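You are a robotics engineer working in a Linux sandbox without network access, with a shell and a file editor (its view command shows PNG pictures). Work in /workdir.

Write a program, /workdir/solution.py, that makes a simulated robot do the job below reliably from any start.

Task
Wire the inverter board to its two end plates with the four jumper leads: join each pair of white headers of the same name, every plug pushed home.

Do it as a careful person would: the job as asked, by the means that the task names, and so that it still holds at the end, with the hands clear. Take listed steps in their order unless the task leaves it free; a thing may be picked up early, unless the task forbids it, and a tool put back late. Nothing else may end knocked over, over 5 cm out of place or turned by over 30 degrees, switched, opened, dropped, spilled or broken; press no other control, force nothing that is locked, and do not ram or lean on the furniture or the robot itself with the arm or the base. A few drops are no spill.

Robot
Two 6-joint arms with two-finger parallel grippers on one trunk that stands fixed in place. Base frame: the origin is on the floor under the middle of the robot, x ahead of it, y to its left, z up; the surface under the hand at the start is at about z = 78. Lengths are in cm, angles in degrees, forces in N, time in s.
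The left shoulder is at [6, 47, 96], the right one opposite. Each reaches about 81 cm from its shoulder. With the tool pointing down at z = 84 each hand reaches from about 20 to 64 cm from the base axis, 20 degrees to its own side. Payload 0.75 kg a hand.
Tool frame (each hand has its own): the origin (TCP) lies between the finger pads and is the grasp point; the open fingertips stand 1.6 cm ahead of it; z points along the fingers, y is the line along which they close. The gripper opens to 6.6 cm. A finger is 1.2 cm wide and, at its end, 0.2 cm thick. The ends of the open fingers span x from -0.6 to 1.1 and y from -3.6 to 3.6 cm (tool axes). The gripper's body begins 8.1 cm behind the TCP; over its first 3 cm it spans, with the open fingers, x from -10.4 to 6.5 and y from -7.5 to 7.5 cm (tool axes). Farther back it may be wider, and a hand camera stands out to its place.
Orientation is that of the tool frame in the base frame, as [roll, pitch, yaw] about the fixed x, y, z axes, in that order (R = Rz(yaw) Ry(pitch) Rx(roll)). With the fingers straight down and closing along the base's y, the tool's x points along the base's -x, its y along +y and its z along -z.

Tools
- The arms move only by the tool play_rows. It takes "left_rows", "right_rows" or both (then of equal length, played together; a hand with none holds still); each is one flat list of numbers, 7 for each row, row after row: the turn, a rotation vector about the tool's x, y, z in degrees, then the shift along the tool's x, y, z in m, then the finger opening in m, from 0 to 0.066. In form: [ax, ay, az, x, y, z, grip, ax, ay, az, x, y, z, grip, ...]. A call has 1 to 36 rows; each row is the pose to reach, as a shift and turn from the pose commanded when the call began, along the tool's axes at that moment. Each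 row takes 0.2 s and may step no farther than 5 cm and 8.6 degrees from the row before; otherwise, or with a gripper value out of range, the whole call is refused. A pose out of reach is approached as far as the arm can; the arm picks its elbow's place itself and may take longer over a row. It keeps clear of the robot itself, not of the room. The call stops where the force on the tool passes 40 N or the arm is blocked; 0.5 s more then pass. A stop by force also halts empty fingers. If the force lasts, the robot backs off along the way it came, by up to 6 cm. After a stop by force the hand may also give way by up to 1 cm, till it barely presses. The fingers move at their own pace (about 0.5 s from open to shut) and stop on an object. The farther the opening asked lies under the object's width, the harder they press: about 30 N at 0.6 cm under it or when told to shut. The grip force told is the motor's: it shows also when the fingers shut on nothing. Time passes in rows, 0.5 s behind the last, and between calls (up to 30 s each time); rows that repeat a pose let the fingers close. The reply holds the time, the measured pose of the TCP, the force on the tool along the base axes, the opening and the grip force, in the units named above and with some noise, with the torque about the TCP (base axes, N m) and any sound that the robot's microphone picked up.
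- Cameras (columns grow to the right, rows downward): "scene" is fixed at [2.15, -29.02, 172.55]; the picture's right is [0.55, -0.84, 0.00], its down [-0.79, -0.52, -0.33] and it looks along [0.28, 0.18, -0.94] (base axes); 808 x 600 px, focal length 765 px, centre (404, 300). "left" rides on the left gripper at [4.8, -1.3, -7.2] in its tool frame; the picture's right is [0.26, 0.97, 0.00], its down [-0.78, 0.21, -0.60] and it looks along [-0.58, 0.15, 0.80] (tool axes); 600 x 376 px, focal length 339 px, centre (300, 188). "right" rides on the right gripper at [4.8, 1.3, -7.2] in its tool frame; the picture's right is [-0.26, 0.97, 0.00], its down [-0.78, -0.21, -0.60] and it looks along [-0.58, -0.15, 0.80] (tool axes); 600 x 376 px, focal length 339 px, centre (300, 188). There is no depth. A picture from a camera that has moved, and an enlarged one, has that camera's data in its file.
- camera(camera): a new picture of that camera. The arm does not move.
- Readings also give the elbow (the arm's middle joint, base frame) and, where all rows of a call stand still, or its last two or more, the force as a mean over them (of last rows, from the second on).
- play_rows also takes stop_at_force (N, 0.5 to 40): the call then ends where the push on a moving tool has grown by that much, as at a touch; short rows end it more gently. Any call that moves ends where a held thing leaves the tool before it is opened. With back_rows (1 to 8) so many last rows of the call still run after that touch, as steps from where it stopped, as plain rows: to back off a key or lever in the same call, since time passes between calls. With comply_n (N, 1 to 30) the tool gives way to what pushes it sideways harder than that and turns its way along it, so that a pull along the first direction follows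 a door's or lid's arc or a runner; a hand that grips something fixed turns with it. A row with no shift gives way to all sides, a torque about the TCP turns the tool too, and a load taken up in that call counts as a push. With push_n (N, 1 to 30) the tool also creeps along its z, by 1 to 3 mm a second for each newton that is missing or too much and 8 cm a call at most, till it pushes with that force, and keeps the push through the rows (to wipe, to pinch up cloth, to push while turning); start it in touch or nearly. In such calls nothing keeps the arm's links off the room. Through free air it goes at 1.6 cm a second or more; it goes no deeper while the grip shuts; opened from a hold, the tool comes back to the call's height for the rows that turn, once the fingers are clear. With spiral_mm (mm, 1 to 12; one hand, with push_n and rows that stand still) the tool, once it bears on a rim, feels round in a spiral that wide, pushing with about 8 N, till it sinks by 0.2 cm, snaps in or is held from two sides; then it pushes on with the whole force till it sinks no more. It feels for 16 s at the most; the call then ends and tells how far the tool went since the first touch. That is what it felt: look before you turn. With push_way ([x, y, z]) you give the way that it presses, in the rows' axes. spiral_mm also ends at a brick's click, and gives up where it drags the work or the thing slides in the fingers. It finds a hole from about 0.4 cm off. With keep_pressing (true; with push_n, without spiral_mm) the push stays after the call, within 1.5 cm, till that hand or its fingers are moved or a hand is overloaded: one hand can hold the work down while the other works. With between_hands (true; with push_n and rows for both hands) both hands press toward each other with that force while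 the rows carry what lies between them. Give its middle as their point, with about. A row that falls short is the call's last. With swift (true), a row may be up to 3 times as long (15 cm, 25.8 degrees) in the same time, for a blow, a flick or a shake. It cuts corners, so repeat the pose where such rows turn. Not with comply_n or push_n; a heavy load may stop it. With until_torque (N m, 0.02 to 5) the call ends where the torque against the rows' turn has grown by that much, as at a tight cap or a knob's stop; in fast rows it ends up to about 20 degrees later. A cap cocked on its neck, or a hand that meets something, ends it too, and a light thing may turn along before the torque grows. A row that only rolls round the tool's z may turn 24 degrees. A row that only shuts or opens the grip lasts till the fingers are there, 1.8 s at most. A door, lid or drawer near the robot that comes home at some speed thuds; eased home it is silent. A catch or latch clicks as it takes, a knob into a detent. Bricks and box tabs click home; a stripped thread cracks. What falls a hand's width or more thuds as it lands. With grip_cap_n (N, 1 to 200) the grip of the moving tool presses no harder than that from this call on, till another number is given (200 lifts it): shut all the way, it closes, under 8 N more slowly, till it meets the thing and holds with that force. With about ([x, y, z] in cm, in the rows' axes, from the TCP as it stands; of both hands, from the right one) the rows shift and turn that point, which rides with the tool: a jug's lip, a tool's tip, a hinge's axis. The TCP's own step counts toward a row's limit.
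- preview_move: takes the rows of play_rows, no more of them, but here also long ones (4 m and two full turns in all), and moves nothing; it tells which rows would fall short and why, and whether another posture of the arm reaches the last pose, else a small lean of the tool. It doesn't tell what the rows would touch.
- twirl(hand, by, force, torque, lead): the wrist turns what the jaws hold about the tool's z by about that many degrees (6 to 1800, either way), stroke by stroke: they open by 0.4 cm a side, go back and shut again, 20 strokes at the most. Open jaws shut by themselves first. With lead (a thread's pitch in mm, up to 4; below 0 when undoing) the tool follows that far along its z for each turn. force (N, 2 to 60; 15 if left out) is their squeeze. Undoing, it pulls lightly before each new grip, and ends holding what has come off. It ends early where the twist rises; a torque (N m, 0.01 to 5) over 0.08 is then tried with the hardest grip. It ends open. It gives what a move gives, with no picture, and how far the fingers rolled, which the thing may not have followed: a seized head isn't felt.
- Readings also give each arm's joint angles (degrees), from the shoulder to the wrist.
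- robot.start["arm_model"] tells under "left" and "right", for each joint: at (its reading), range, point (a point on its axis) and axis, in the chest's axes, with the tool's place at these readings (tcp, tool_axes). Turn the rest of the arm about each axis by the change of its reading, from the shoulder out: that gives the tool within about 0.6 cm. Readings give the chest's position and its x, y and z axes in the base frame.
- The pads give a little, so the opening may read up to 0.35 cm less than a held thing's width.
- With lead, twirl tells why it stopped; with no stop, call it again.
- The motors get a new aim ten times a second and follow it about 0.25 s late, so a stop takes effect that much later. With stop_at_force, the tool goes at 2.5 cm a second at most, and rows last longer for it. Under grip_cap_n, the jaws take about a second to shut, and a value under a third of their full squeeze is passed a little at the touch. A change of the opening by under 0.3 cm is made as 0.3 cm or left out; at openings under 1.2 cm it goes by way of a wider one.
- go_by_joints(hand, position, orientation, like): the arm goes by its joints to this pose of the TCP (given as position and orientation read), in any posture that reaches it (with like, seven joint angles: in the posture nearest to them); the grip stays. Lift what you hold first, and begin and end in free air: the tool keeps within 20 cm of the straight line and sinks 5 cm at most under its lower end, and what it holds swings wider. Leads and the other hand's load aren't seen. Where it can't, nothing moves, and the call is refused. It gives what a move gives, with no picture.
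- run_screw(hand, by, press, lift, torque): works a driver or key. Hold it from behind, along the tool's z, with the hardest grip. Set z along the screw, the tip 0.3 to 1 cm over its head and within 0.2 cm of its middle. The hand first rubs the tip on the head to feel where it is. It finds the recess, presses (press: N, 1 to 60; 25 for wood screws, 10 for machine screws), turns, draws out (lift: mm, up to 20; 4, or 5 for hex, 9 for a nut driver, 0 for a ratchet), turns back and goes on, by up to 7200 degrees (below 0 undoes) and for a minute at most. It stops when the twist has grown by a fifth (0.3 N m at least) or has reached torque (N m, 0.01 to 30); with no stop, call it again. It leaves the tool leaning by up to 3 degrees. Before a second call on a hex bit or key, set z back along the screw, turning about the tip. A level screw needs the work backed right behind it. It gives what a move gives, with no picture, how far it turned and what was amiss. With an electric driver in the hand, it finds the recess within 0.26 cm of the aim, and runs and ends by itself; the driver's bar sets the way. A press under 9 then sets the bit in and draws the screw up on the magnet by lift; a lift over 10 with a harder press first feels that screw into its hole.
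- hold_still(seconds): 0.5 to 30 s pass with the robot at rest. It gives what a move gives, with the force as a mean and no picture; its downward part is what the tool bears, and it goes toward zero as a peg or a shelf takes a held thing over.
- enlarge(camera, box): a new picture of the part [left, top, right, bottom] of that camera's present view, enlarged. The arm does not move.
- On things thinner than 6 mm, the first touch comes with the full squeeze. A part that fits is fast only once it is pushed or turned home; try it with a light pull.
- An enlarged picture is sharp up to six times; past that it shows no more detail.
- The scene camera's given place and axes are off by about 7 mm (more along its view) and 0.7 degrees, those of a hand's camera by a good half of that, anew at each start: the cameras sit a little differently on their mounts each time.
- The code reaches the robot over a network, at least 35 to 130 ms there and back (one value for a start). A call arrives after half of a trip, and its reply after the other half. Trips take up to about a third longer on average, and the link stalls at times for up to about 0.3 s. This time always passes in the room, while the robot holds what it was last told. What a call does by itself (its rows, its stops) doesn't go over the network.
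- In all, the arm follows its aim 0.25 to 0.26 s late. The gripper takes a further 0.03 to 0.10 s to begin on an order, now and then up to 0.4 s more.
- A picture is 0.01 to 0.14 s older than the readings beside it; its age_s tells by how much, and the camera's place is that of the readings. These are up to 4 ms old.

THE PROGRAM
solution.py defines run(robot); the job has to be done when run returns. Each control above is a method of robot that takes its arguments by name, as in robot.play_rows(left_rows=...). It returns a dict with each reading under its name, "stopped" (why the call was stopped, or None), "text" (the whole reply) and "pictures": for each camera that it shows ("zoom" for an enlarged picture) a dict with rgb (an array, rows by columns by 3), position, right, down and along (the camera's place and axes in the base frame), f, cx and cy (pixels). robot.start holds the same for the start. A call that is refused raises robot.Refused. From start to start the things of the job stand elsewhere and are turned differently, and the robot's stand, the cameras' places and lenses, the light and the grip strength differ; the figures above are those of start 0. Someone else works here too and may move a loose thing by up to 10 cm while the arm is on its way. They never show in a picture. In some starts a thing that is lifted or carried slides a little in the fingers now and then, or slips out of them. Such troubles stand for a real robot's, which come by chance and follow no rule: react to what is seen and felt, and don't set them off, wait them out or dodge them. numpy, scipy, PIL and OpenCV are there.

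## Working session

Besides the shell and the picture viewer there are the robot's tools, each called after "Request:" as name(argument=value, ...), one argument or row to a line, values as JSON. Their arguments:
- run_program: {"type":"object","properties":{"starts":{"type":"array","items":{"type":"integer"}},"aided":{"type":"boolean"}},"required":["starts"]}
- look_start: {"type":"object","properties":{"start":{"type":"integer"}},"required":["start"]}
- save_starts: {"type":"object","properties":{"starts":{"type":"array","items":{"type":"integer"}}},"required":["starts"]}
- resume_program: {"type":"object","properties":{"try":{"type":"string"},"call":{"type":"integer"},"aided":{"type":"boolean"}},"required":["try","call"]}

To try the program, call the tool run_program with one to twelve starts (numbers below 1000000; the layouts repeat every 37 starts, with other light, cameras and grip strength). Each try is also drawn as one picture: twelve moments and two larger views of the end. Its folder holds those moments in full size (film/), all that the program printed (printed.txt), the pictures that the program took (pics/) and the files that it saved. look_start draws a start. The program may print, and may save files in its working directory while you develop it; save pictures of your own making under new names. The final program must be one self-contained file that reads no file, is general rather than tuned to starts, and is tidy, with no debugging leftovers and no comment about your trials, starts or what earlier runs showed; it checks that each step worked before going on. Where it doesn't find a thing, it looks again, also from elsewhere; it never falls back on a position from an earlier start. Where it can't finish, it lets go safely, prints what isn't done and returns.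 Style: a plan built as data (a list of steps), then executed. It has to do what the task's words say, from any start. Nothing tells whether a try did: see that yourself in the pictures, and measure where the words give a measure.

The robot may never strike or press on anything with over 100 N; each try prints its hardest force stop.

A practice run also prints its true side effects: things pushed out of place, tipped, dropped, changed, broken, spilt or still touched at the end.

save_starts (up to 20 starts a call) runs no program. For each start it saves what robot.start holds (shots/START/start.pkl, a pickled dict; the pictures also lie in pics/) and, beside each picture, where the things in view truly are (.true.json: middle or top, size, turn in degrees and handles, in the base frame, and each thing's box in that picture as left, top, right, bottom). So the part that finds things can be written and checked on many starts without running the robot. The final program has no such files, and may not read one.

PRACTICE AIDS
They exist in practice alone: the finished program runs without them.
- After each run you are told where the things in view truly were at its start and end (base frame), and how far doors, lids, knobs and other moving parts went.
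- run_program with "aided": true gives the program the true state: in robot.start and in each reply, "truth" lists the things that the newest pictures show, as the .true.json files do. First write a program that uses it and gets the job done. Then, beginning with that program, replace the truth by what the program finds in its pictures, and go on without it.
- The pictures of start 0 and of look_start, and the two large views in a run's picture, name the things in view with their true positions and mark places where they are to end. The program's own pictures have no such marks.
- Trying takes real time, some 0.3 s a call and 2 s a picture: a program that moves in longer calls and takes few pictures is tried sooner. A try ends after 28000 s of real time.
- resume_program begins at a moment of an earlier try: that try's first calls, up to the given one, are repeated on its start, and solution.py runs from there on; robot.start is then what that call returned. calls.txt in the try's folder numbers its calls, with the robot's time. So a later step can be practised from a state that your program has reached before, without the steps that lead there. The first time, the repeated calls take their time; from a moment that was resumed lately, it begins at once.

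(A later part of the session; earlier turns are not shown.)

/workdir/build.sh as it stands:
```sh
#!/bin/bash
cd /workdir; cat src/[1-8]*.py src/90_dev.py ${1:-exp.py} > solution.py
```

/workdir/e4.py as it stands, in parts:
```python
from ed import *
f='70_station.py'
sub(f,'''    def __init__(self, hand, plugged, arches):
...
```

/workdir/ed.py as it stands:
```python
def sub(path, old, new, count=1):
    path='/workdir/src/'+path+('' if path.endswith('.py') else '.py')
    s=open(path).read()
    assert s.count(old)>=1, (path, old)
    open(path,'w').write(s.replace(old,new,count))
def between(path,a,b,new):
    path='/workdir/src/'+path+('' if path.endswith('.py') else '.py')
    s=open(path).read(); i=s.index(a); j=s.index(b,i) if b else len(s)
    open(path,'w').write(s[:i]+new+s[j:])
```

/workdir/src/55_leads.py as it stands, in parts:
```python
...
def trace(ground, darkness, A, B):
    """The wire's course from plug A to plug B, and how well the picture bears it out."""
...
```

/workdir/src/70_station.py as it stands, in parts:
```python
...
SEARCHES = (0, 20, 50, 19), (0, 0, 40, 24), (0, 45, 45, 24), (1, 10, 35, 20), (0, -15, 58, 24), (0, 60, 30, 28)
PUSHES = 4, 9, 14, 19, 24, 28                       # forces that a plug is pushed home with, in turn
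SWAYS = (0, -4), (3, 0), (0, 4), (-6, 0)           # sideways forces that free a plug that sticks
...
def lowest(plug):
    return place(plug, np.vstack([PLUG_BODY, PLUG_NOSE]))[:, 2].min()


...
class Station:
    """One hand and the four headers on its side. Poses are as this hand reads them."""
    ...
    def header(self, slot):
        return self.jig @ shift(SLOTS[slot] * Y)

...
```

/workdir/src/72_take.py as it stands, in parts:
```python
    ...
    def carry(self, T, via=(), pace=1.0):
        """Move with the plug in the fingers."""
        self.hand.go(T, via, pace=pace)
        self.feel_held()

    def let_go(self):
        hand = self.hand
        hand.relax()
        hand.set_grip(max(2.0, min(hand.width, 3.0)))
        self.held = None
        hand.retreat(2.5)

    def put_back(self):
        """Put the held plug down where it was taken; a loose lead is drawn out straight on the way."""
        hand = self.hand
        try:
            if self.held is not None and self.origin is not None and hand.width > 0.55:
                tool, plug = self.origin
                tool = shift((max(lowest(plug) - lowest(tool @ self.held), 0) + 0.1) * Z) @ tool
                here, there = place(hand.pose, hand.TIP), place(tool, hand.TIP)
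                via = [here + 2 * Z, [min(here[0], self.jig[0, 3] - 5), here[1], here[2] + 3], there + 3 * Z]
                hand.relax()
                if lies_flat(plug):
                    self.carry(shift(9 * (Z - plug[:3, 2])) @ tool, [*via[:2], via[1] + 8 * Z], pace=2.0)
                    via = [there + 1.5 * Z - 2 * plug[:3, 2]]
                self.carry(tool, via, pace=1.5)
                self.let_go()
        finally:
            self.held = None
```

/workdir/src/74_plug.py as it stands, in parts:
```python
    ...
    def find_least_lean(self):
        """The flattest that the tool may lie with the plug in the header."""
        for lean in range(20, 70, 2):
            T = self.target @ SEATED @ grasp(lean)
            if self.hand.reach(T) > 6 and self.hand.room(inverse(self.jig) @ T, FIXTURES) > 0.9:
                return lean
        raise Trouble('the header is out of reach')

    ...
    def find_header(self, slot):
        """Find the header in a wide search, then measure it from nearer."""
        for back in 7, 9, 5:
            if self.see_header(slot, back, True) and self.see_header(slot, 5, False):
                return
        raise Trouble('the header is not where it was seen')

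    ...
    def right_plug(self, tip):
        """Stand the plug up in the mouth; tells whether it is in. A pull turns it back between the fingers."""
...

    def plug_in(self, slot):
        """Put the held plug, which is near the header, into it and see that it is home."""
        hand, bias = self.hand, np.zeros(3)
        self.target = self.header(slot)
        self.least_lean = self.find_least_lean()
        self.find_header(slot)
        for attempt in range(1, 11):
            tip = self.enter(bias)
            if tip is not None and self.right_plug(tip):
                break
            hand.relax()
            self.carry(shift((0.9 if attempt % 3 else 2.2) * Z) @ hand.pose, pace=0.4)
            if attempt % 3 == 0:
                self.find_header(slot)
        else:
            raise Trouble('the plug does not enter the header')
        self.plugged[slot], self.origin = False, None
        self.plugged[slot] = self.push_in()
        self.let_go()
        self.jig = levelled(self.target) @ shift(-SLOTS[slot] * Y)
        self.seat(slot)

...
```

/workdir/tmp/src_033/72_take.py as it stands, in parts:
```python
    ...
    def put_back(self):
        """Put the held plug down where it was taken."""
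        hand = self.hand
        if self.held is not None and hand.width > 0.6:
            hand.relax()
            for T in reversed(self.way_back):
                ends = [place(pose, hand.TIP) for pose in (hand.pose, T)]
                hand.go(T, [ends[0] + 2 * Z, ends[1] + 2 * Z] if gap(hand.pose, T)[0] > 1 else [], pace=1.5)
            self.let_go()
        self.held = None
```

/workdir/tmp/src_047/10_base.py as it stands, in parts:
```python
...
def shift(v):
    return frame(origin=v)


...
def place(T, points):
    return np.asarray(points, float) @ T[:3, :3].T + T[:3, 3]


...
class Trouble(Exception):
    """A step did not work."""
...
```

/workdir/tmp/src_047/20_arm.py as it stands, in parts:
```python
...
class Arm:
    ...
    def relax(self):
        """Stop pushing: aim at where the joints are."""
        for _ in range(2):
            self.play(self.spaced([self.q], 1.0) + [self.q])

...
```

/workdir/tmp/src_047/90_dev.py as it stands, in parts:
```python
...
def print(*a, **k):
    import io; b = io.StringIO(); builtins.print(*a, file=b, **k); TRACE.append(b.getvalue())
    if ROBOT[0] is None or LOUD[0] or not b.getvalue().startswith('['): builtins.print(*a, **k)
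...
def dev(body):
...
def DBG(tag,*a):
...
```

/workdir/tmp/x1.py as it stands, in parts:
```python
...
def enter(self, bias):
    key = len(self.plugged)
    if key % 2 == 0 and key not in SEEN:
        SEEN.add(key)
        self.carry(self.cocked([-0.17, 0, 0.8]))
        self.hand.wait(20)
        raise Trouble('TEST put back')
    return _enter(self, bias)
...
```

```bash
cd /workdir && cat > tmp/e.py <<'EOF'
from ed import *
between('74_plug','    def plug_in(self','''        self.plugged[slot], self.origin = False, None''','''    def lift(self, height):
        self.hand.relax()
        self.carry(shift(height * Z) @ self.hand.pose, pace=0.4)

    def set_in(self, slot, bias):
        """Find a header, and try a few times to set the held plug upright in its mouth."""
        self.target = self.header(slot)
        self.least_lean = self.find_least_lean()
        self.find_header(slot)
        for _ in range(3):
            tip = self.enter(bias)
            if tip is not None and self.right_plug(tip):
                return
            self.lift(0.9)
        raise Trouble('the plug does not enter the header')

    def plug_in(self, slot):
        """Put the held plug, which is near the header, into it and see that it is home.

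        A bent lead topples when it is put down, so the plug stays in the fingers from one try to the next.
        """
        bias = np.zeros(3)
        for tries_left in reversed(range(ENTRIES)):
            try:
                self.set_in(slot, bias)
                break
            except Trouble as trouble:
                if self.held is None or not tries_left:
                    raise
                print(f'header {slot + 1}: {trouble}; trying again')
                DBG('TROUBLE again', str(trouble))
                self.lift(1.6)
''')
sub('70_station','PUSHES =','ENTRIES = 6                                         # tries at a header while the plug is held\nPUSHES =')
between('72_take','''        """Put the held plug down where''','''        finally''','''        """Put the held plug down where it was taken."""
        hand = self.hand
        try:
            if self.held is not None and self.origin is not None and hand.width > 0.55:
                tool, plug = self.origin
                tool = shift((max(lowest(plug) - lowest(tool @ self.held), 0) + 0.1) * Z) @ tool
                here, there = place(hand.pose, hand.TIP), place(tool, hand.TIP)
                via = [here + 2 * Z, [min(here[0], self.jig[0, 3] - 5), here[1], here[2] + 3], there + 3 * Z]
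                hand.relax()
                self.carry(tool, via, pace=1.5)
                self.let_go()
''')
EOF
PYTHONPATH=. python3 tmp/e.py; python3 - <<'EOF'
import glob,numpy as np
n=0
for f in sorted(glob.glob('/workdir/runs/03[3-9]_*/trace.txt')+glob.glob('/workdir/runs/04[0-9]_*/trace.txt')):
    L=[l for l in open(f) if l.startswith('[')]
    for a,l in zip(L,L[1:]):
        if '] held ' in l and '] grip' not in a and 'pulled' not in a:
            v=np.array(l.split('[')[2].split(']')[0].split(),float); n+=1
            if np.abs(v[:3]).max()>0.13 or np.abs(v[3:]).max()>5: print(f.split('/')[3],l[:80].strip(),'|',a[:14])
print(n)
EOF
```

```text
035_start7 [626] held 0.18 [-0.27 -0.45  0.65  0.3  -4.29  8.6 ] | [624] renew 0.
035_start7 [626] held 0.41 [ -0.41  -0.03  -0.07  -0.09 -46.97  -0.23] | [626] held 0.1
037_start18 [358] held 0.88 [ 0.2   0.02 -0.05  0.66 -5.2   1.18] | [352] held 0.7
037_start6 [289] held 0.75 [ 0.07  0.04 -0.01  0.51 -0.05 -5.88] | [286] held 0.6
038_start12 [251] held 0.91 [ 0.21  0.02 -0.05  0.77 -4.89  1.06] | [245] held 0.8
038_start12 [336] held 0.88 [ 0.28  0.04 -0.07  0.58 -6.55  1.69] | [330] held 0.7
038_start16 [215] held 0.81 [-0.04  0.    0.14 -0.14  0.65 -0.72] | [209] held 0.9
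042_start11 [339] held 0.93 [-0.02 -0.    0.14  0.25  5.52  0.43] | [333] held 0.9
043_start14 [315] held 0.89 [ 0.21  0.02 -0.05  0.56 -5.42  1.21] | [309] held 0.8
043_start20 [47] held 0.90 [ 0.05 -0.01  0.14  0.18  2.43 -0.03] | [41] held 0.92
043_start23 [372] held 0.87 [ 0.14  0.02 -0.04  0.64 -3.67  0.77] | [366] held 0.8
043_start9 [141] held 0.66 [ 0.03  0.01 -0.02 -0.83  5.32  0.47] | [136] held 0.9
044_start31 [333] held 0.83 [ 0.06 -0.    0.18  0.21  3.41  0.46] | [327] held 0.9
044_start34 [284] held 0.88 [ 0.15  0.01 -0.04  0.64 -3.79  0.7 ] | [278] held 0.8
517
```

```bash
cd /workdir && cat > tmp/x1.py <<'EOF'
_right = Station.right_plug
SEEN = set()
def right_plug(self, tip):
    key = len(self.plugged)
    if key not in SEEN:
        SEEN.add(key)
        _right(self, tip)
        raise Trouble('TEST')
    return _right(self, tip)
Station.right_plug = right_plug
run = dev(run)
EOF
./build.sh tmp/x1.py && python3 -c "import solution"
```

```text
(no output)
```

Request:
run_program(
  starts=[68,41],
)

```text
start 68: the program ran to its end; ended at 652 s after 622 calls; force stops 0; side effects: none; picture: runs/050_start68/film.png
truly, at the start (base frame, cm): jumper lead middle [34.6, 19.6, 78.2]; white jumper plug middle [34.7, 30.1, 78.4], turned 178.0 degrees; white jumper plug middle [34.7, 9.1, 78.4], turned 1.0 degrees; jumper lead middle [32.4, -12.2, 78.2]; white jumper plug middle [31.0, -1.8, 78.4], turned -173.0 degrees; white jumper plug middle [33.7, -22.6, 78.4], turned 7.0 degrees; jumper lead middle [34.1, 13.3, 78.4]; white jumper plug middle [36.6, 23.5, 78.4], turned 166.0 degrees; white jumper plug middle [31.8, 3.1, 78.4], turned -12.0 degrees; jumper lead middle [37.5, -12.1, 78.2]; white jumper plug middle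 [35.2, -1.9, 78.4], turned -167.0 degrees; white jumper plug middle [39.8, -22.3, 78.4], turned 13.0 degrees; wiring chart middle [58.1, 11.5, 84.2], turned -90.0 degrees; route card middle [58.8, -8.0, 78.1], turned -87.0 degrees; ink pad middle [64.0, 28.8, 78.8], turned -90.0 degrees
truly, at the end (base frame, cm): jumper lead middle [45.0, 14.9, 85.3]; white jumper plug middle [43.8, 20.0, 80.7], turned -89.0 degrees; white jumper plug middle [43.8, 10.0, 80.7], turned -90.0 degrees; jumper lead middle [44.5, -11.0, 85.5]; white jumper plug middle [43.8, -6.0, 80.7], turned -90.0 degrees; white jumper plug middle [43.8, -16.0, 80.7], turned -90.0 degrees; jumper lead middle [44.8, 11.0, 85.5]; white jumper plug middle [43.8, 16.0, 80.7], turned -90.0 degrees; white jumper plug middle [43.8, 6.0, 80.7], turned -90.0 degrees; jumper lead middle [44.4, -7.0, 85.6]; white jumper plug middle [43.8, -2.0, 80.7], turned -90.0 degrees; white jumper plug middle [43.8, -12.0, 80.7], turned -90.0 degrees; ink pad middle [64.0, 28.8, 78.8], turned -90.0 degrees; wiring chart middle [58.1, 11.5, 84.2], turned -90.0 degrees; outlet plate of the inverter in work middle [68.8, -26.5, 79.1], turned 90.0 degrees
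truly, parts that move: red rocker switch of the inverter in work turns from -11 (shut) to 11 (open) degrees: -11 at the start, -11 to -11 on the way, -11 at the end; fan rotor of the leaning inverter of the left stac turns from 0 (shut) to 360 (open) degrees: 0 at the start, 0 to 0 on the way, 0 at the end
header 1: TEST; trying again
header 3: TEST; trying again
header 4: TEST; trying again
header 2: TEST; trying again
header 8: TEST; trying again
header 6: TEST; trying again
header 7: TEST; trying again
header 5: TEST; trying again

start 41: the program ran to its end; ended at 768 s after 651 calls; force stops 0; side effects: none; picture: runs/050_start41/film.png
truly, at the start (base frame, cm): jumper lead middle [42.8, -4.6, 78.2]; white jumper plug middle [44.8, 5.6, 78.4], turned 169.0 degrees; white jumper plug middle [40.7, -14.9, 78.4], turned -11.0 degrees; jumper lead middle [44.8, -27.2, 78.2]; white jumper plug middle [45.2, -16.7, 78.4], turned 178.0 degrees; white jumper plug middle [44.4, -37.6, 78.4], turned -2.0 degrees; jumper lead middle [48.2, 0.3, 78.2]; white jumper plug middle [47.9, 10.8, 78.4], turned -179.0 degrees; white jumper plug middle [48.5, -10.2, 78.4], turned 1.0 degrees; jumper lead middle [49.7, -31.1, 78.2]; white jumper plug middle [46.1, -21.2, 78.4], turned -160.0 degrees; white jumper plug middle [53.3, -40.9, 78.4], turned 20.0 degrees; wiring chart middle [68.1, -3.5, 84.2], turned -90.0 degrees; route card middle [68.8, -23.0, 78.1], turned -87.0 degrees; ink pad middle [74.0, 13.8, 78.8], turned -90.0 degrees
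truly, at the end (base frame, cm): jumper lead middle [54.7, 0.0, 85.4]; white jumper plug middle [53.8, 5.0, 80.7], turned -90.0 degrees; white jumper plug middle [53.8, -5.0, 80.7], turned -89.0 degrees; jumper lead middle [54.5, -26.0, 85.5]; white jumper plug middle [53.8, -21.0, 80.7], turned -89.0 degrees; white jumper plug middle [53.8, -31.0, 80.7], turned -91.0 degrees; jumper lead middle [54.5, -4.0, 85.5]; white jumper plug middle [53.8, 1.0, 80.7], turned -90.0 degrees; white jumper plug middle [53.8, -9.0, 80.7], turned -88.0 degrees; jumper lead middle [54.5, -22.0, 85.6]; white jumper plug middle [53.8, -17.0, 80.7], turned -90.0 degrees; white jumper plug middle [53.8, -27.0, 80.7], turned -89.0 degrees; ink pad middle [74.0, 13.8, 78.8], turned -90.0 degrees; red rocker switch of the inverter in work middle [76.8, -38.3, 79.8], turned to -11.0 degrees (shut -11.0, open 11.0); wiring chart middle [68.1, -3.5, 84.2], turned -90.0 degrees; outlet plate of the inverter in work middle [78.8, -41.5, 79.1], turned 90.0 degrees
truly, parts that move: red rocker switch of the inverter in work turns from -11 (shut) to 11 (open) degrees: -11 at the start, -11 to -11 on the way, -11 at the end; fan rotor of the leaning inverter of the left stac turns from 0 (shut) to 360 (open) degrees: 0 at the start, 0 to 0 on the way, 0 at the end; fan rotor of the flat inverter of the left stack turns from 0 (shut) to 360 (open) degrees: 0 at the start, 0 to 0 on the way, 0 at the end
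header 1: TEST; trying again
header 3: TEST; trying again
header 2: TEST; trying again
header 4: TEST; trying again
header 8: TEST; trying again
header 6: TEST; trying again
header 7: TEST; trying again
header 5: TEST; trying again
```

```bash
cd /workdir && ./build.sh && python3 -c "import solution" && rm -rf tmp/src_051 && cp -r src tmp/src_051 && df -h /workdir | tail -1
```

```text
/dev/vda        252G   10G   72G  13% /
```

Request:
run_program(
  starts=[38,40,42,44,46,48,51,53,55,57,59,61],
)

```text
start 38: the program ran to its end; ended at 481 s after 434 calls; force stops 0; side effects: none; picture: runs/051_start38/film.png
truly, at the start (base frame, cm): jumper lead middle [27.8, 11.8, 78.2]; white jumper plug middle [28.5, 22.3, 78.4], turned 176.0 degrees; white jumper plug middle [27.1, 1.4, 78.4], turned -4.0 degrees; jumper lead middle [26.6, -16.6, 78.2]; white jumper plug middle [26.5, -6.1, 78.4], turned -180.0 degrees; white jumper plug middle [26.6, -27.0, 78.4], turned 0.0 degrees; jumper lead middle [33.7, 13.2, 78.2]; white jumper plug middle [35.7, 23.5, 78.4], turned 169.0 degrees; white jumper plug middle [31.8, 2.9, 78.4], turned -11.0 degrees; jumper lead middle [33.5, -17.9, 78.2]; white jumper plug middle [30.4, -7.9, 78.4], turned -163.0 degrees; white jumper plug middle [36.6, -27.9, 78.4], turned 17.0 degrees; wiring chart middle [53.1, 6.5, 84.2], turned -90.0 degrees; route card middle [53.8, -13.0, 78.1], turned -87.0 degrees; ink pad middle [59.0, 23.8, 78.8], turned -90.0 degrees; fan plate of the leaning inverter of the left stac middle [61.4, 11.1, 79.8], turned -90.0 degrees
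truly, at the end (base frame, cm): jumper lead middle [39.4, 10.0, 85.6]; white jumper plug middle [38.8, 15.0, 80.7], turned -90.0 degrees; white jumper plug middle [38.8, 5.0, 80.8], turned -90.0 degrees; jumper lead middle [39.6, -15.9, 85.5]; white jumper plug middle [38.8, -11.0, 80.7], turned -90.0 degrees; white jumper plug middle [38.8, -21.0, 80.7], turned -90.0 degrees; jumper lead middle [39.3, 6.0, 85.6]; white jumper plug middle [38.8, 11.0, 80.7], turned -90.0 degrees; white jumper plug middle [38.8, 1.0, 80.8], turned -90.0 degrees; jumper lead middle [39.5, -11.9, 85.6]; white jumper plug middle [38.8, -7.0, 80.7], turned -90.0 degrees; white jumper plug middle [38.8, -17.0, 80.7], turned -91.0 degrees; ink pad middle [59.0, 23.8, 78.8], turned -90.0 degrees; red rocker switch of the inverter in work middle [61.8, -28.3, 79.8], turned to -11.0 degrees (shut -11.0, open 11.0); wiring chart middle [53.1, 6.5, 84.2], turned -90.0 degrees
truly, parts that move: red rocker switch of the inverter in work turns from -11 (shut) to 11 (open) degrees: -11 at the start, -11 to -11 on the way, -11 at the end

start 40: the program ran to its end; ended at 460 s after 416 calls; force stops 0; side effects: none; picture: runs/051_start40/film.png
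truly, at the start (base frame, cm): jumper lead middle [29.0, 11.1, 78.2]; white jumper plug middle [29.0, 21.6, 78.4], turned -180.0 degrees; white jumper plug middle [29.1, 0.6, 78.4], turned 0.0 degrees; jumper lead middle [29.8, -22.6, 78.2]; white jumper plug middle [26.9, -12.5, 78.4], turned -164.0 degrees; white jumper plug middle [32.7, -32.6, 78.4], turned 16.0 degrees; jumper lead middle [35.0, 14.5, 78.2]; white jumper plug middle [36.3, 24.9, 78.4], turned 173.0 degrees; white jumper plug middle [33.7, 4.1, 78.4], turned -7.0 degrees; jumper lead middle [30.4, -18.0, 78.4]; white jumper plug middle [31.4, -7.6, 78.4], turned 175.0 degrees; white jumper plug middle [29.3, -28.4, 78.4], turned -6.0 degrees; wiring chart middle [53.1, 6.5, 84.2], turned -90.0 degrees; route card middle [53.8, -13.0, 78.1], turned -87.0 degrees; terminal knob middle [57.8, 13.5, 79.1], turned -90.0 degrees; fan plate of the leaning inverter of the left stac middle [61.4, 11.1, 79.8], turned -90.0 degrees
truly, at the end (base frame, cm): jumper lead middle [39.5, 9.9, 85.5]; white jumper plug middle [38.8, 15.0, 80.7], turned -90.0 degrees; white jumper plug middle [38.8, 5.0, 80.7], turned -90.0 degrees; jumper lead middle [39.6, -16.0, 85.5]; white jumper plug middle [38.8, -11.0, 80.7], turned -90.0 degrees; white jumper plug middle [38.8, -21.0, 80.7], turned -90.0 degrees; jumper lead middle [39.3, 6.0, 85.6]; white jumper plug middle [38.8, 11.0, 80.7], turned -90.0 degrees; white jumper plug middle [38.8, 1.0, 80.7], turned -90.0 degrees; jumper lead middle [39.5, -12.0, 85.6]; white jumper plug middle [38.8, -7.0, 80.7], turned -90.0 degrees; white jumper plug middle [38.8, -17.0, 80.7], turned -90.0 degrees; ink pad middle [59.0, 23.8, 78.8], turned -90.0 degrees; wiring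 chart middle [53.1, 6.5, 84.2], turned -90.0 degrees; terminal knob middle [57.8, 13.5, 79.1], turned -90.0 degrees; red rocker switch of the inverter in work middle [61.8, -28.3, 79.8], turned to -11.0 degrees (shut -11.0, open 11.0)
truly, parts that move: red rocker switch of the inverter in work turns from -11 (shut) to 11 (open) degrees: -11 at the start, -11 to -11 on the way, -11 at the end

start 42: the program ran to its end; ended at 489 s after 436 calls; force stops 0; side effects: none; picture: runs/051_start42/film.png
truly, at the start (base frame, cm): jumper lead middle [40.3, 8.4, 78.2]; white jumper plug middle [40.3, 18.8, 78.4], turned 180.0 degrees; white jumper plug middle [40.3, -2.1, 78.4], turned 0.0 degrees; jumper lead middle [43.8, -16.3, 78.2]; white jumper plug middle [41.7, -6.0, 78.4], turned -169.0 degrees; white jumper plug middle [45.8, -26.6, 78.4], turned 11.0 degrees; jumper lead middle [44.3, 13.1, 78.2]; white jumper plug middle [46.8, 23.3, 78.4], turned 166.0 degrees; white jumper plug middle [41.8, 3.0, 78.4], turned -14.0 degrees; jumper lead middle [45.9, 0.9, 78.2]; white jumper plug middle [45.1, 11.4, 78.4], turned -176.0 degrees; white jumper plug middle [46.7, -9.5, 78.4], turned 4.0 degrees; wiring chart middle [68.1, 11.5, 84.2], turned -90.0 degrees
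truly, at the end (base frame, cm): jumper lead middle [54.5, 10.9, 85.6]; white jumper plug middle [53.8, 16.0, 80.7], turned -89.0 degrees; white jumper plug middle [53.8, 6.0, 80.7], turned -90.0 degrees; jumper lead middle [54.6, -11.0, 85.5]; white jumper plug middle [53.8, -6.0, 80.7], turned -90.0 degrees; white jumper plug middle [53.8, -16.0, 80.7], turned -90.0 degrees; jumper lead middle [54.7, 15.0, 85.5]; white jumper plug middle [53.8, 20.0, 80.7], turned -89.0 degrees; white jumper plug middle [53.8, 10.0, 80.7], turned -90.0 degrees; jumper lead middle [54.5, -7.0, 85.6]; white jumper plug middle [53.8, -2.0, 80.7], turned -90.0 degrees; white jumper plug middle [53.8, -12.0, 80.7], turned -90.0 degrees; ink pad middle [74.0, 28.8, 78.8], turned -90.0 degrees; red rocker switch of the inverter in work middle [76.8, -23.3, 79.8], turned to -11.0 degrees (shut -11.0, open 11.0); wiring chart middle [68.1, 11.5, 84.2], turned -90.0 degrees; outlet plate of the inverter in work middle [78.8, -26.5, 79.1], turned 90.0 degrees
truly, parts that move: red rocker switch of the inverter in work turns from -11 (shut) to 11 (open) degrees: -11 at the start, -11 to -11 on the way, -11 at the end; fan rotor of the flat inverter of the left stack turns from 0 (shut) to 360 (open) degrees: 0 at the start, 0 to 0 on the way, 0 at the end

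start 44: the program ran to its end; ended at 544 s after 471 calls; force stops 0; side effects: none; picture: runs/051_start44/film.png
truly, at the start (base frame, cm): jumper lead middle [27.4, 21.4, 78.2]; white jumper plug middle [29.2, 31.8, 78.4], turned 170.0 degrees; white jumper plug middle [25.6, 11.1, 78.4], turned -10.0 degrees; jumper lead middle [30.0, -12.4, 78.2]; white jumper plug middle [28.6, -2.0, 78.4], turned -173.0 degrees; white jumper plug middle [31.3, -22.8, 78.4], turned 7.0 degrees; jumper lead middle [32.6, 21.2, 78.2]; white jumper plug middle [32.8, 10.7, 78.4], turned 1.0 degrees; jumper lead middle [34.3, -10.9, 78.2]; white jumper plug middle [31.9, -0.7, 78.4], turned -167.0 degrees; white jumper plug middle [36.7, -21.2, 78.4], turned 13.0 degrees; wiring chart middle [53.1, 16.5, 84.2], turned -90.0 degrees; ink pad middle [59.0, 33.8, 78.8], turned -90.0 degrees; fan plate of the leaning inverter of the left stac middle [61.4, 21.1, 79.8], turned -90.0 degrees; black battery cable middle [64.8, 23.6, 81.1]; fan rotor of the leaning inverter of the left stac middle [62.7, 21.1, 80.4], turned to 0.0 degrees (shut 0.0, open 360.0)
truly, at the end (base frame, cm): jumper lead middle [39.3, 19.9, 85.6]; white jumper plug middle [38.8, 25.0, 80.7], turned -90.0 degrees; white jumper plug middle [38.8, 15.0, 80.7], turned -90.0 degrees; jumper lead middle [39.5, -5.9, 85.6]; white jumper plug middle [38.8, -1.0, 80.7], turned -90.0 degrees; white jumper plug middle [38.8, -11.0, 80.7], turned -90.0 degrees; jumper lead middle [37.9, 14.0, 82.6]; white jumper plug middle [38.8, 21.0, 80.8], turned -90.0 degrees; white jumper plug middle [38.8, 11.0, 80.8], turned -91.0 degrees; jumper lead middle [39.3, -2.0, 85.6]; white jumper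 plug middle [38.8, 3.0, 80.7], turned -90.0 degrees; white jumper plug middle [38.8, -7.0, 80.7], turned -90.0 degrees; ink pad middle [59.0, 33.8, 78.8], turned -90.0 degrees; wiring chart middle [53.1, 16.5, 84.2], turned -90.0 degrees; red rocker switch of the inverter in work middle [61.8, -18.3, 79.8], turned to -11.0 degrees (shut -11.0, open 11.0)
truly, parts that move: fan rotor of the leaning inverter of the left stac turns from 0 (shut) to 360 (open) degrees: 0 at the start, 0 to 0 on the way, 0 at the end; red rocker switch of the inverter in work turns from -11 (shut) to 11 (open) degrees: -11 at the start, -11 to -11 on the way, -11 at the end

start 46: the program ran to its end; ended at 471 s after 411 calls; force stops 0; side effects: none; picture: runs/051_start46/film.png
truly, at the start (base frame, cm): jumper lead middle [27.5, 9.9, 78.2]; white jumper plug middle [26.5, 20.4, 78.4], turned -175.0 degrees; white jumper plug middle [28.4, -0.5, 78.4], turned 5.0 degrees; jumper lead middle [27.2, -15.5, 78.2]; white jumper plug middle [27.3, -5.0, 78.4], turned 179.0 degrees; white jumper plug middle [27.0, -26.0, 78.4], turned -1.0 degrees; jumper lead middle [31.1, 10.3, 78.2]; white jumper plug middle [29.5, 20.7, 78.4], turned -171.0 degrees; white jumper plug middle [32.7, -0.1, 78.4], turned 9.0 degrees; jumper lead middle [34.8, -22.4, 78.2]; white jumper plug middle [32.0, -12.3, 78.4], turned -164.0 degrees; white jumper plug middle [37.6, -32.5, 78.4], turned 16.0 degrees; wiring chart middle [53.1, 6.5, 84.2], turned -90.0 degrees; route card middle [53.8, -13.0, 78.1], turned -87.0 degrees; red rocker switch of the inverter in work middle [61.8, -28.3, 79.8], turned to -11.0 degrees (shut -11.0, open 11.0); red battery cable middle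 [64.1, 6.0, 82.4]
truly, at the end (base frame, cm): jumper lead middle [39.5, 6.0, 85.6]; white jumper plug middle [38.8, 11.0, 80.7], turned -90.0 degrees; white jumper plug middle [38.8, 1.0, 80.7], turned -90.0 degrees; jumper lead middle [39.6, -16.0, 85.5]; white jumper plug middle [38.8, -11.0, 80.7], turned -90.0 degrees; white jumper plug middle [38.8, -21.0, 80.7], turned -90.0 degrees; jumper lead middle [39.6, 9.9, 85.5]; white jumper plug middle [38.8, 15.0, 80.7], turned -89.0 degrees; white jumper plug middle [38.8, 5.0, 80.7], turned -90.0 degrees; jumper lead middle [39.4, -12.0, 85.6]; white jumper plug middle [38.8, -7.0, 80.7], turned -90.0 degrees; white jumper plug middle [38.8, -17.0, 80.7], turned -90.0 degrees; ink pad middle [59.0, 23.8, 78.8], turned -90.0 degrees; wiring chart middle [53.1, 6.5, 84.2], turned -90.0 degrees; red rocker switch of the inverter in work middle [61.8, -28.3, 79.8], turned to -11.0 degrees (shut -11.0, open 11.0)
truly, parts that move: red rocker switch of the inverter in work turns from -11 (shut) to 11 (open) degrees: -11 at the start, -11 to -11 on the way, -11 at the end

start 48: the program ran to its end; ended at 478 s after 430 calls; force stops 0; side effects: none; picture: runs/051_start48/film.png
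truly, at the start (base frame, cm): jumper lead middle [26.3, 6.2, 78.2]; white jumper plug middle [26.8, 16.6, 78.4], turned 177.0 degrees; white jumper plug middle [25.8, -4.3, 78.4], turned -3.0 degrees; jumper lead middle [27.4, -25.7, 78.2]; white jumper plug middle [26.5, -15.3, 78.4], turned -175.0 degrees; white jumper plug middle [28.2, -36.2, 78.4], turned 5.0 degrees; jumper lead middle [32.9, 8.3, 78.2]; white jumper plug middle [31.9, 18.8, 78.4], turned -175.0 degrees; white jumper plug middle [33.9, -2.1, 78.4], turned 5.0 degrees; jumper lead middle [32.1, -24.0, 78.2]; white jumper plug middle [32.6, -13.5, 78.4], turned 177.0 degrees; white jumper plug middle [31.5, -34.4, 78.4], turned -3.0 degrees; wiring chart middle [53.1, 1.5, 84.2], turned -90.0 degrees; fan plate of the leaning inverter of the left stac middle [61.4, 6.1, 79.8], turned -90.0 degrees; ink pad middle [59.0, 18.8, 78.8], turned -90.0 degrees; red battery cable middle [64.1, 1.0, 82.4]
truly, at the end (base frame, cm): jumper lead middle [39.5, 4.9, 85.5]; white jumper plug middle [38.8, 10.0, 80.7], turned -90.0 degrees; white jumper plug middle [38.8, 0.0, 80.7], turned -90.0 degrees; jumper lead middle [39.7, -21.1, 85.5]; white jumper plug middle [38.8, -16.0, 80.7], turned -89.0 degrees; white jumper plug middle [38.8, -26.0, 80.7], turned -90.0 degrees; jumper lead middle [39.4, 1.0, 85.6]; white jumper plug middle [38.8, 6.0, 80.7], turned -90.0 degrees; white jumper plug middle [38.8, -4.0, 80.7], turned -90.0 degrees; jumper lead middle [39.6, -17.0, 85.6]; white jumper plug middle [38.8, -12.0, 80.7], turned -90.0 degrees; white jumper plug middle [38.8, -22.0, 80.8], turned -90.0 degrees; ink pad middle [59.0, 18.8, 78.8], turned -90.0 degrees; wiring chart middle [53.1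, 1.5, 84.2], turned -90.0 degrees; outlet plate of the inverter in work middle [63.8, -36.5, 79.1], turned 90.0 degrees
truly, parts that move: red rocker switch of the inverter in work turns from -11 (shut) to 11 (open) degrees: -11 at the start, -11 to -11 on the way, -11 at the end

start 51: the program ran to its end; ended at 478 s after 427 calls; force stops 0; side effects: none; picture: runs/051_start51/film.png
truly, at the start (base frame, cm): jumper lead middle [38.1, 15.4, 78.2]; white jumper plug middle [39.4, 25.8, 78.4], turned 172.0 degrees; white jumper plug middle [36.7, 5.0, 78.4], turned -8.0 degrees; jumper lead middle [41.4, -14.5, 78.2]; white jumper plug middle [41.3, -4.0, 78.4], turned -179.0 degrees; white jumper plug middle [41.6, -25.0, 78.4], turned 1.0 degrees; jumper lead middle [41.4, 19.3, 78.2]; white jumper plug middle [41.5, 29.8, 78.4], turned 180.0 degrees; white jumper plug middle [41.3, 8.9, 78.4], turned 0.0 degrees; jumper lead middle [43.0, -8.7, 78.2]; white jumper plug middle [41.7, 1.7, 78.4], turned -173.0 degrees; white jumper plug middle [44.2, -19.1, 78.4], turned 7.0 degrees; route card middle [63.8, -8.0, 78.1], turned -87.0 degrees
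truly, at the end (base frame, cm): jumper lead middle [49.4, 11.0, 85.6]; white jumper plug middle [48.8, 16.0, 80.7], turned -89.0 degrees; white jumper plug middle [48.8, 6.0, 80.7], turned -90.0 degrees; jumper lead middle [49.7, -10.9, 85.5]; white jumper plug middle [48.8, -6.0, 80.7], turned -90.0 degrees; white jumper plug middle [48.8, -16.0, 80.7], turned -90.0 degrees; jumper lead middle [49.5, 14.9, 85.5]; white jumper plug middle [48.8, 20.0, 80.7], turned -90.0 degrees; white jumper plug middle [48.8, 10.0, 80.7], turned -90.0 degrees; jumper lead middle [49.5, -7.0, 85.6]; white jumper plug middle [48.8, -2.0, 80.7], turned -90.0 degrees; white jumper plug middle [48.8, -12.0, 80.7], turned -90.0 degrees; ink pad middle [69.0, 28.8, 78.8], turned -90.0 degrees; wiring chart middle [63.1, 11.5, 84.2], turned -90.0 degrees; red rocker switch of the inverter in work middle [71.8, -23.3, 79.8], turned to -11.0 degrees (shut -11.0, open 11.0); outlet plate of the inverter in work middle [73.8, -26.5, 79.1], turned 90.0 degrees
truly, parts that move: red rocker switch of the inverter in work turns from -11 (shut) to 11 (open) degrees: -11 at the start, -11 to -11 on the way, -11 at the end; fan rotor of the leaning inverter of the left stac turns from 0 (shut) to 360 (open) degrees: 0 at the start, 0 to 0 on the way, 0 at the end; fan rotor of the flat inverter of the left stack turns from 0 (shut) to 360 (open) degrees: 0 at the start, 0 to 0 on the way, 0 at the end

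start 53: the program ran to its end; ended at 478 s after 428 calls; force stops 0; side effects: none; picture: runs/051_start53/film.png
truly, at the start (base frame, cm): jumper lead middle [35.9, 17.9, 78.2]; white jumper plug middle [36.2, 28.4, 78.4], turned 178.0 degrees; white jumper plug middle [35.6, 7.4, 78.4], turned -2.0 degrees; jumper lead middle [43.2, -12.7, 78.2]; white jumper plug middle [38.9, -3.1, 78.4], turned -155.0 degrees; white jumper plug middle [47.0, -22.4, 78.4], turned 18.0 degrees; jumper lead middle [41.5, 18.1, 78.2]; white jumper plug middle [42.4, 28.5, 78.4], turned 175.0 degrees; white jumper plug middle [40.6, 7.6, 78.4], turned -5.0 degrees; jumper lead middle [42.1, -7.2, 78.4]; white jumper plug middle [43.8, 3.1, 78.4], turned 172.0 degrees; white jumper plug middle [40.3, -17.6, 78.4], turned -10.0 degrees; wiring chart middle [63.1, 11.5, 84.2], turned -90.0 degrees; terminal knob middle [67.7, 18.5, 79.1], turned -90.0 degrees; ink pad middle [69.0, 28.8, 78.8], turned -90.0 degrees; fan plate of the leaning inverter of the left stac middle [71.4, 16.1, 79.8], turned -90.0 degrees
truly, at the end (base frame, cm): jumper lead middle [49.5, 10.9, 85.6]; white jumper plug middle [48.8, 16.0, 80.7], turned -90.0 degrees; white jumper plug middle [48.8, 6.0, 80.7], turned -90.0 degrees; jumper lead middle [49.5, -10.9, 85.6]; white jumper plug middle [48.8, -6.0, 80.7], turned -90.0 degrees; white jumper plug middle [48.8, -16.0, 80.7], turned -90.0 degrees; jumper lead middle [49.7, 15.0, 85.5]; white jumper plug middle [48.8, 20.0, 80.7], turned -90.0 degrees; white jumper plug middle [48.8, 10.0, 80.7], turned -89.0 degrees; jumper lead middle [49.3, -7.0, 85.6]; white jumper plug middle [48.8, -2.0, 80.7], turned -89.0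 degrees; white jumper plug middle [48.8, -12.0, 80.7], turned -90.0 degrees; ink pad middle [69.0, 28.8, 78.8], turned -90.0 degrees; wiring chart middle [63.1, 11.5, 84.2], turned -90.0 degrees; red rocker switch of the inverter in work middle [71.8, -23.3, 79.8], turned to -11.0 degrees (shut -11.0, open 11.0); terminal knob middle [67.7, 18.5, 79.1], turned -90.0 degrees
truly, parts that move: red rocker switch of the inverter in work turns from -11 (shut) to 11 (open) degrees: -11 at the start, -11 to -11 on the way, -11 at the end

start 55: the program ran to its end; ended at 590 s after 511 calls; force stops 0; side effects: none; picture: runs/051_start55/film.png
truly, at the start (base frame, cm): jumper lead middle [36.8, 22.4, 78.2]; white jumper plug middle [38.1, 32.8, 78.4], turned 173.0 degrees; white jumper plug middle [35.4, 12.0, 78.4], turned -7.0 degrees; jumper lead middle [39.7, -8.4, 78.2]; white jumper plug middle [39.0, 2.1, 78.4], turned -176.0 degrees; white jumper plug middle [40.4, -18.8, 78.4], turned 4.0 degrees; jumper lead middle [40.7, 21.9, 78.2]; white jumper plug middle [42.1, 32.3, 78.4], turned 173.0 degrees; white jumper plug middle [39.4, 11.5, 78.4], turned -7.0 degrees; jumper lead middle [44.3, -8.3, 78.2]; white jumper plug middle [43.1, 2.1, 78.4], turned -174.0 degrees; white jumper plug middle [45.4, -18.7, 78.4], turned 6.0 degrees; wiring chart middle [63.1, 16.5, 84.2], turned -90.0 degrees; terminal knob middle [67.7, 23.5, 79.1], turned -90.0 degrees; fan plate of the leaning inverter of the left stac middle [71.4, 21.1, 79.8], turned -90.0 degrees; terminal knob middle [68.5, 7.4, 79.1], turned -90.0 degrees
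truly, at the end (base frame, cm): jumper lead middle [49.5, 19.9, 85.5]; white jumper plug middle [48.8, 25.0, 80.7], turned -90.0 degrees; white jumper plug middle [48.8, 15.0, 80.7], turned -90.0 degrees; jumper lead middle [49.5, -5.9, 85.6]; white jumper plug middle [48.8, -1.0, 80.7], turned -90.0 degrees; white jumper plug middle [48.8, -11.0, 80.7], turned -90.0 degrees; jumper lead middle [49.4, 15.9, 85.6]; white jumper plug middle [48.8, 21.0, 80.7], turned -90.0 degrees; white jumper plug middle [48.8, 11.0, 80.7], turned -90.0 degrees; jumper lead middle [49.4, -2.0, 85.6]; white jumper plug middle [48.8, 3.0, 80.7], turned -90.0 degrees; white jumper plug middle [48.8, -7.0, 80.7], turned -90.0 degrees; ink pad middle [69.0, 33.8, 78.8], turned -90.0 degrees; red rocker switch of the inverter in work middle [71.8, -18.3, 79.8], turned to -11.0 degrees (shut -11.0, open 11.0); wiring chart middle [63.1, 16.5, 84.2], turned -90.0 degrees; outlet plate of the inverter in work middle [73.8, -21.5, 79.1], turned 90.0 degrees
truly, parts that move: red rocker switch of the inverter in work turns from -11 (shut) to 11 (open) degrees: -11 at the start, -11 to -11 on the way, -11 at the end

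start 57: the program ran to its end; ended at 470 s after 419 calls; force stops 0; side effects: none; picture: runs/051_start57/film.png
truly, at the start (base frame, cm): jumper lead middle [35.7, 12.5, 78.2]; white jumper plug middle [35.5, 23.0, 78.4], turned -179.0 degrees; white jumper plug middle [35.9, 2.1, 78.4], turned 1.0 degrees; jumper lead middle [42.1, -20.0, 78.4]; white jumper plug middle [39.8, -9.7, 78.4], turned -168.0 degrees; white jumper plug middle [44.3, -30.2, 78.4], turned 12.0 degrees; jumper lead middle [39.7, 15.5, 78.2]; white jumper plug middle [39.5, 26.0, 78.4], turned -179.0 degrees; white jumper plug middle [40.0, 5.0, 78.4], turned 1.0 degrees; jumper lead middle [41.6, -13.8, 78.2]; white jumper plug middle [42.3, -3.4, 78.4], turned 176.0 degrees; white jumper plug middle [41.0, -24.3, 78.4], turned -2.0 degrees; wiring chart middle [63.1, 11.5, 84.2], turned -90.0 degrees; route card middle [63.8, -8.0, 78.1], turned -87.0 degrees; terminal knob middle [67.8, 18.4, 79.1], turned -90.0 degrees; ink pad middle [69.0, 28.8, 78.8], turned -90.0 degrees
truly, at the end (base frame, cm): jumper lead middle [49.3, 10.9, 85.6]; white jumper plug middle [48.8, 16.0, 80.7], turned -90.0 degrees; white jumper plug middle [48.8, 6.0, 80.7], turned -90.0 degrees; jumper lead middle [49.6, -11.0, 85.5]; white jumper plug middle [48.8, -6.0, 80.7], turned -90.0 degrees; white jumper plug middle [48.8, -16.0, 80.7], turned -90.0 degrees; jumper lead middle [49.4, 15.0, 85.6]; white jumper plug middle [48.8, 20.0, 80.7], turned -90.0 degrees; white jumper plug middle [48.8, 10.0, 80.7], turned -90.0 degrees; jumper lead middle [49.5, -7.0, 85.6]; white jumper plug middle [48.8, -2.0, 80.7], turned -90.0 degrees; white jumper plug middle [48.8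, -12.0, 80.7], turned -90.0 degrees; ink pad middle [69.0, 28.8, 78.8], turned -90.0 degrees; wiring chart middle [63.1, 11.5, 84.2], turned -90.0 degrees; red rocker switch of the inverter in work middle [71.8, -23.3, 79.8], turned to -11.0 degrees (shut -11.0, open 11.0); terminal knob middle [67.8, 18.4, 79.1], turned -90.0 degrees
truly, parts that move: red rocker switch of the inverter in work turns from -11 (shut) to 11 (open) degrees: -11 at the start, -11 to -11 on the way, -11 at the end

start 59: the program ran to its end; ended at 496 s after 419 calls; force stops 0; side effects: none; picture: runs/051_start59/film.png
truly, at the start (base frame, cm): jumper lead middle [34.4, 8.7, 78.3]; white jumper plug middle [34.1, 19.1, 78.7], turned -179.0 degrees; white jumper plug middle [34.7, -1.8, 78.4], turned 1.0 degrees; jumper lead middle [31.3, -19.1, 78.2]; white jumper plug middle [32.0, -8.6, 78.4], turned 176.0 degrees; white jumper plug middle [30.5, -29.5, 78.4], turned -4.0 degrees; jumper lead middle [34.9, 14.7, 78.2]; white jumper plug middle [33.5, 25.1, 78.4], turned -173.0 degrees; white jumper plug middle [36.2, 4.3, 78.4], turned 7.0 degrees; jumper lead middle [37.6, -19.6, 78.2]; white jumper plug middle [36.0, -9.2, 78.4], turned -171.0 degrees; white jumper plug middle [39.3, -29.9, 78.4], turned 9.0 degrees; wiring chart middle [58.1, 6.5, 84.2], turned -90.0 degrees; route card middle [58.8, -13.0, 78.1], turned -87.0 degrees; ink pad middle [64.0, 23.8, 78.8], turned -90.0 degrees; fan plate of the leaning inverter of the left stac middle [66.4, 11.0, 79.8], turned -90.0 degrees
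truly, at the end (base frame, cm): jumper lead middle [44.6, 10.0, 85.5]; white jumper plug middle [43.8, 15.0, 80.7], turned -91.0 degrees; white jumper plug middle [43.8, 5.0, 80.7], turned -90.0 degrees; jumper lead middle [44.3, -12.0, 85.6]; white jumper plug middle [43.8, -7.0, 80.7], turned -90.0 degrees; white jumper plug middle [43.8, -17.0, 80.7], turned -90.0 degrees; jumper lead middle [44.5, 6.0, 85.5]; white jumper plug middle [43.8, 11.0, 80.7], turned -89.0 degrees; white jumper plug middle [43.8, 1.0, 80.7], turned -90.0 degrees; jumper lead middle [44.5, -16.0, 85.5]; white jumper plug middle [43.8, -11.0, 80.7], turned -90.0 degrees; white jumper plug middle [43.8, -21.0, 80.7], turned -90.0 degrees; ink pad middle [64.0, 23.8, 78.8], turned -90.0 degrees; wiring chart middle [58.1, 6.5, 84.2], turned -90.0 degrees; red rocker switch of the inverter in work middle [66.8, -28.3, 79.8], turned to -11.0 degrees (shut -11.0, open 11.0)
truly, parts that move: red rocker switch of the inverter in work turns from -11 (shut) to 11 (open) degrees: -11 at the start, -11 to -11 on the way, -11 at the end; fan rotor of the leaning inverter of the left stac turns from 0 (shut) to 360 (open) degrees: 0 at the start, 0 to 0 on the way, 0 at the end; fan rotor of the flat inverter of the left stack turns from 0 (shut) to 360 (open) degrees: 0 at the start, 0 to 0 on the way, 0 at the end

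start 61: the program ran to its end; ended at 954 s after 848 calls; force stops 1, the hardest at 40 N; side effects: none; picture: runs/051_start61/film.png
truly, at the start (base frame, cm): jumper lead middle [31.0, 8.9, 78.2]; white jumper plug middle [37.5, 16.9, 78.4], turned 151.0 degrees; white jumper plug middle [22.4, 3.1, 78.4], turned -66.0 degrees; jumper lead middle [29.2, -28.0, 78.2]; white jumper plug middle [26.2, -17.9, 78.4], turned -164.0 degrees; white jumper plug middle [32.1, -38.0, 78.4], turned 16.0 degrees; jumper lead middle [32.5, 3.0, 78.3]; white jumper plug middle [31.1, 13.3, 78.4], turned -165.0 degrees; white jumper plug middle [32.1, -7.4, 78.4], turned -7.0 degrees; jumper lead middle [34.9, -23.4, 78.2]; white jumper plug middle [33.6, -13.0, 78.4], turned -173.0 degrees; white jumper plug middle [36.3, -33.8, 78.4], turned 7.0 degrees; wiring chart middle [53.1, 1.5, 84.2], turned -90.0 degrees; fan plate of the leaning inverter of the left stac middle [61.4, 6.1, 79.8], turned -90.0 degrees; ink pad middle [59.0, 18.8, 78.8], turned -90.0 degrees; fan rotor of the leaning inverter of the left stac middle [62.7, 6.1, 80.4], turned to 0.0 degrees (shut 0.0, open 360.0)
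truly, at the end (base frame, cm): jumper lead middle [39.3, 1.0, 85.6]; white jumper plug middle [38.8, 6.0, 80.7], turned -89.0 degrees; white jumper plug middle [38.8, -4.0, 80.7], turned -89.0 degrees; jumper lead middle [39.6, -21.0, 85.5]; white jumper plug middle [38.8, -16.0, 80.7], turned -90.0 degrees; white jumper plug middle [38.8, -26.0, 80.7], turned -89.0 degrees; jumper lead middle [39.5, 4.9, 85.6]; white jumper plug middle [38.8, 10.0, 80.7], turned -89.0 degrees; white jumper plug middle [38.8, 0.0, 80.7], turned -89.0 degrees; jumper lead middle [39.5, -16.9, 85.5]; white jumper plug middle [38.8, -12.0, 80.7], turned -90.0 degrees; white jumper plug middle [38.8, -22.0, 80.7], turned -90.0 degrees; ink pad middle [59.0, 18.8, 78.8], turned -90.0 degrees; red rocker switch of the inverter in work middle [61.8, -33.3, 79.8], turned to -11.0 degrees (shut -11.0, open 11.0); wiring chart middle [53.1, 1.5, 84.2], turned -90.0 degrees; outlet plate of the inverter in work middle [63.8, -36.5, 79.1], turned 90.0 degrees
truly, parts that move: fan rotor of the leaning inverter of the left stac turns from 0 (shut) to 360 (open) degrees: 0 at the start, 0 to 0 on the way, 0 at the end; red rocker switch of the inverter in work turns from -11 (shut) to 11 (open) degrees: -11 at the start, -11 to -11 on the way, -11 at the end; fan rotor of the flat inverter of the left stack turns from 0 (shut) to 360 (open) degrees: 0 at the start, 0 to 0 on the way, 0 at the end
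header 8: the right hand cannot reach [ 36.5 -27.   82. ]; trying again
header 8: the right hand cannot reach [ 31.6 -26.6  83.8]; trying again
header 8: the right hand cannot reach [ 31.8 -26.8  83.7]; trying again
header 8: the right hand cannot reach [ 31.9 -26.9  83.8]; trying again
header 8: the right hand cannot reach [ 31.8 -26.9  83.8]; trying again
first_end ('right', 0): the right hand cannot reach [ 31.8 -26.9  83.8]
header 8: the right hand cannot reach [ 36.5 -27.   82. ]; trying again
header 8: the right hand cannot reach [ 31.5 -26.5  83.9]; trying again
header 8: the right hand cannot reach [ 36.5 -27.3  82.8]; trying again
header 8: the right hand cannot reach [ 31.7 -26.7  83.9]; trying again
header 8: the right hand cannot reach [ 31.8 -26.7  83.7]; trying again
first_end ('right', 0): the right hand cannot reach [ 31.9 -26.8  83.8]
header 6: the plug does not enter the header; trying again
header 6: the plug does not enter the header; trying again
second_end ('right', 0): the plug is not where it was seen
```

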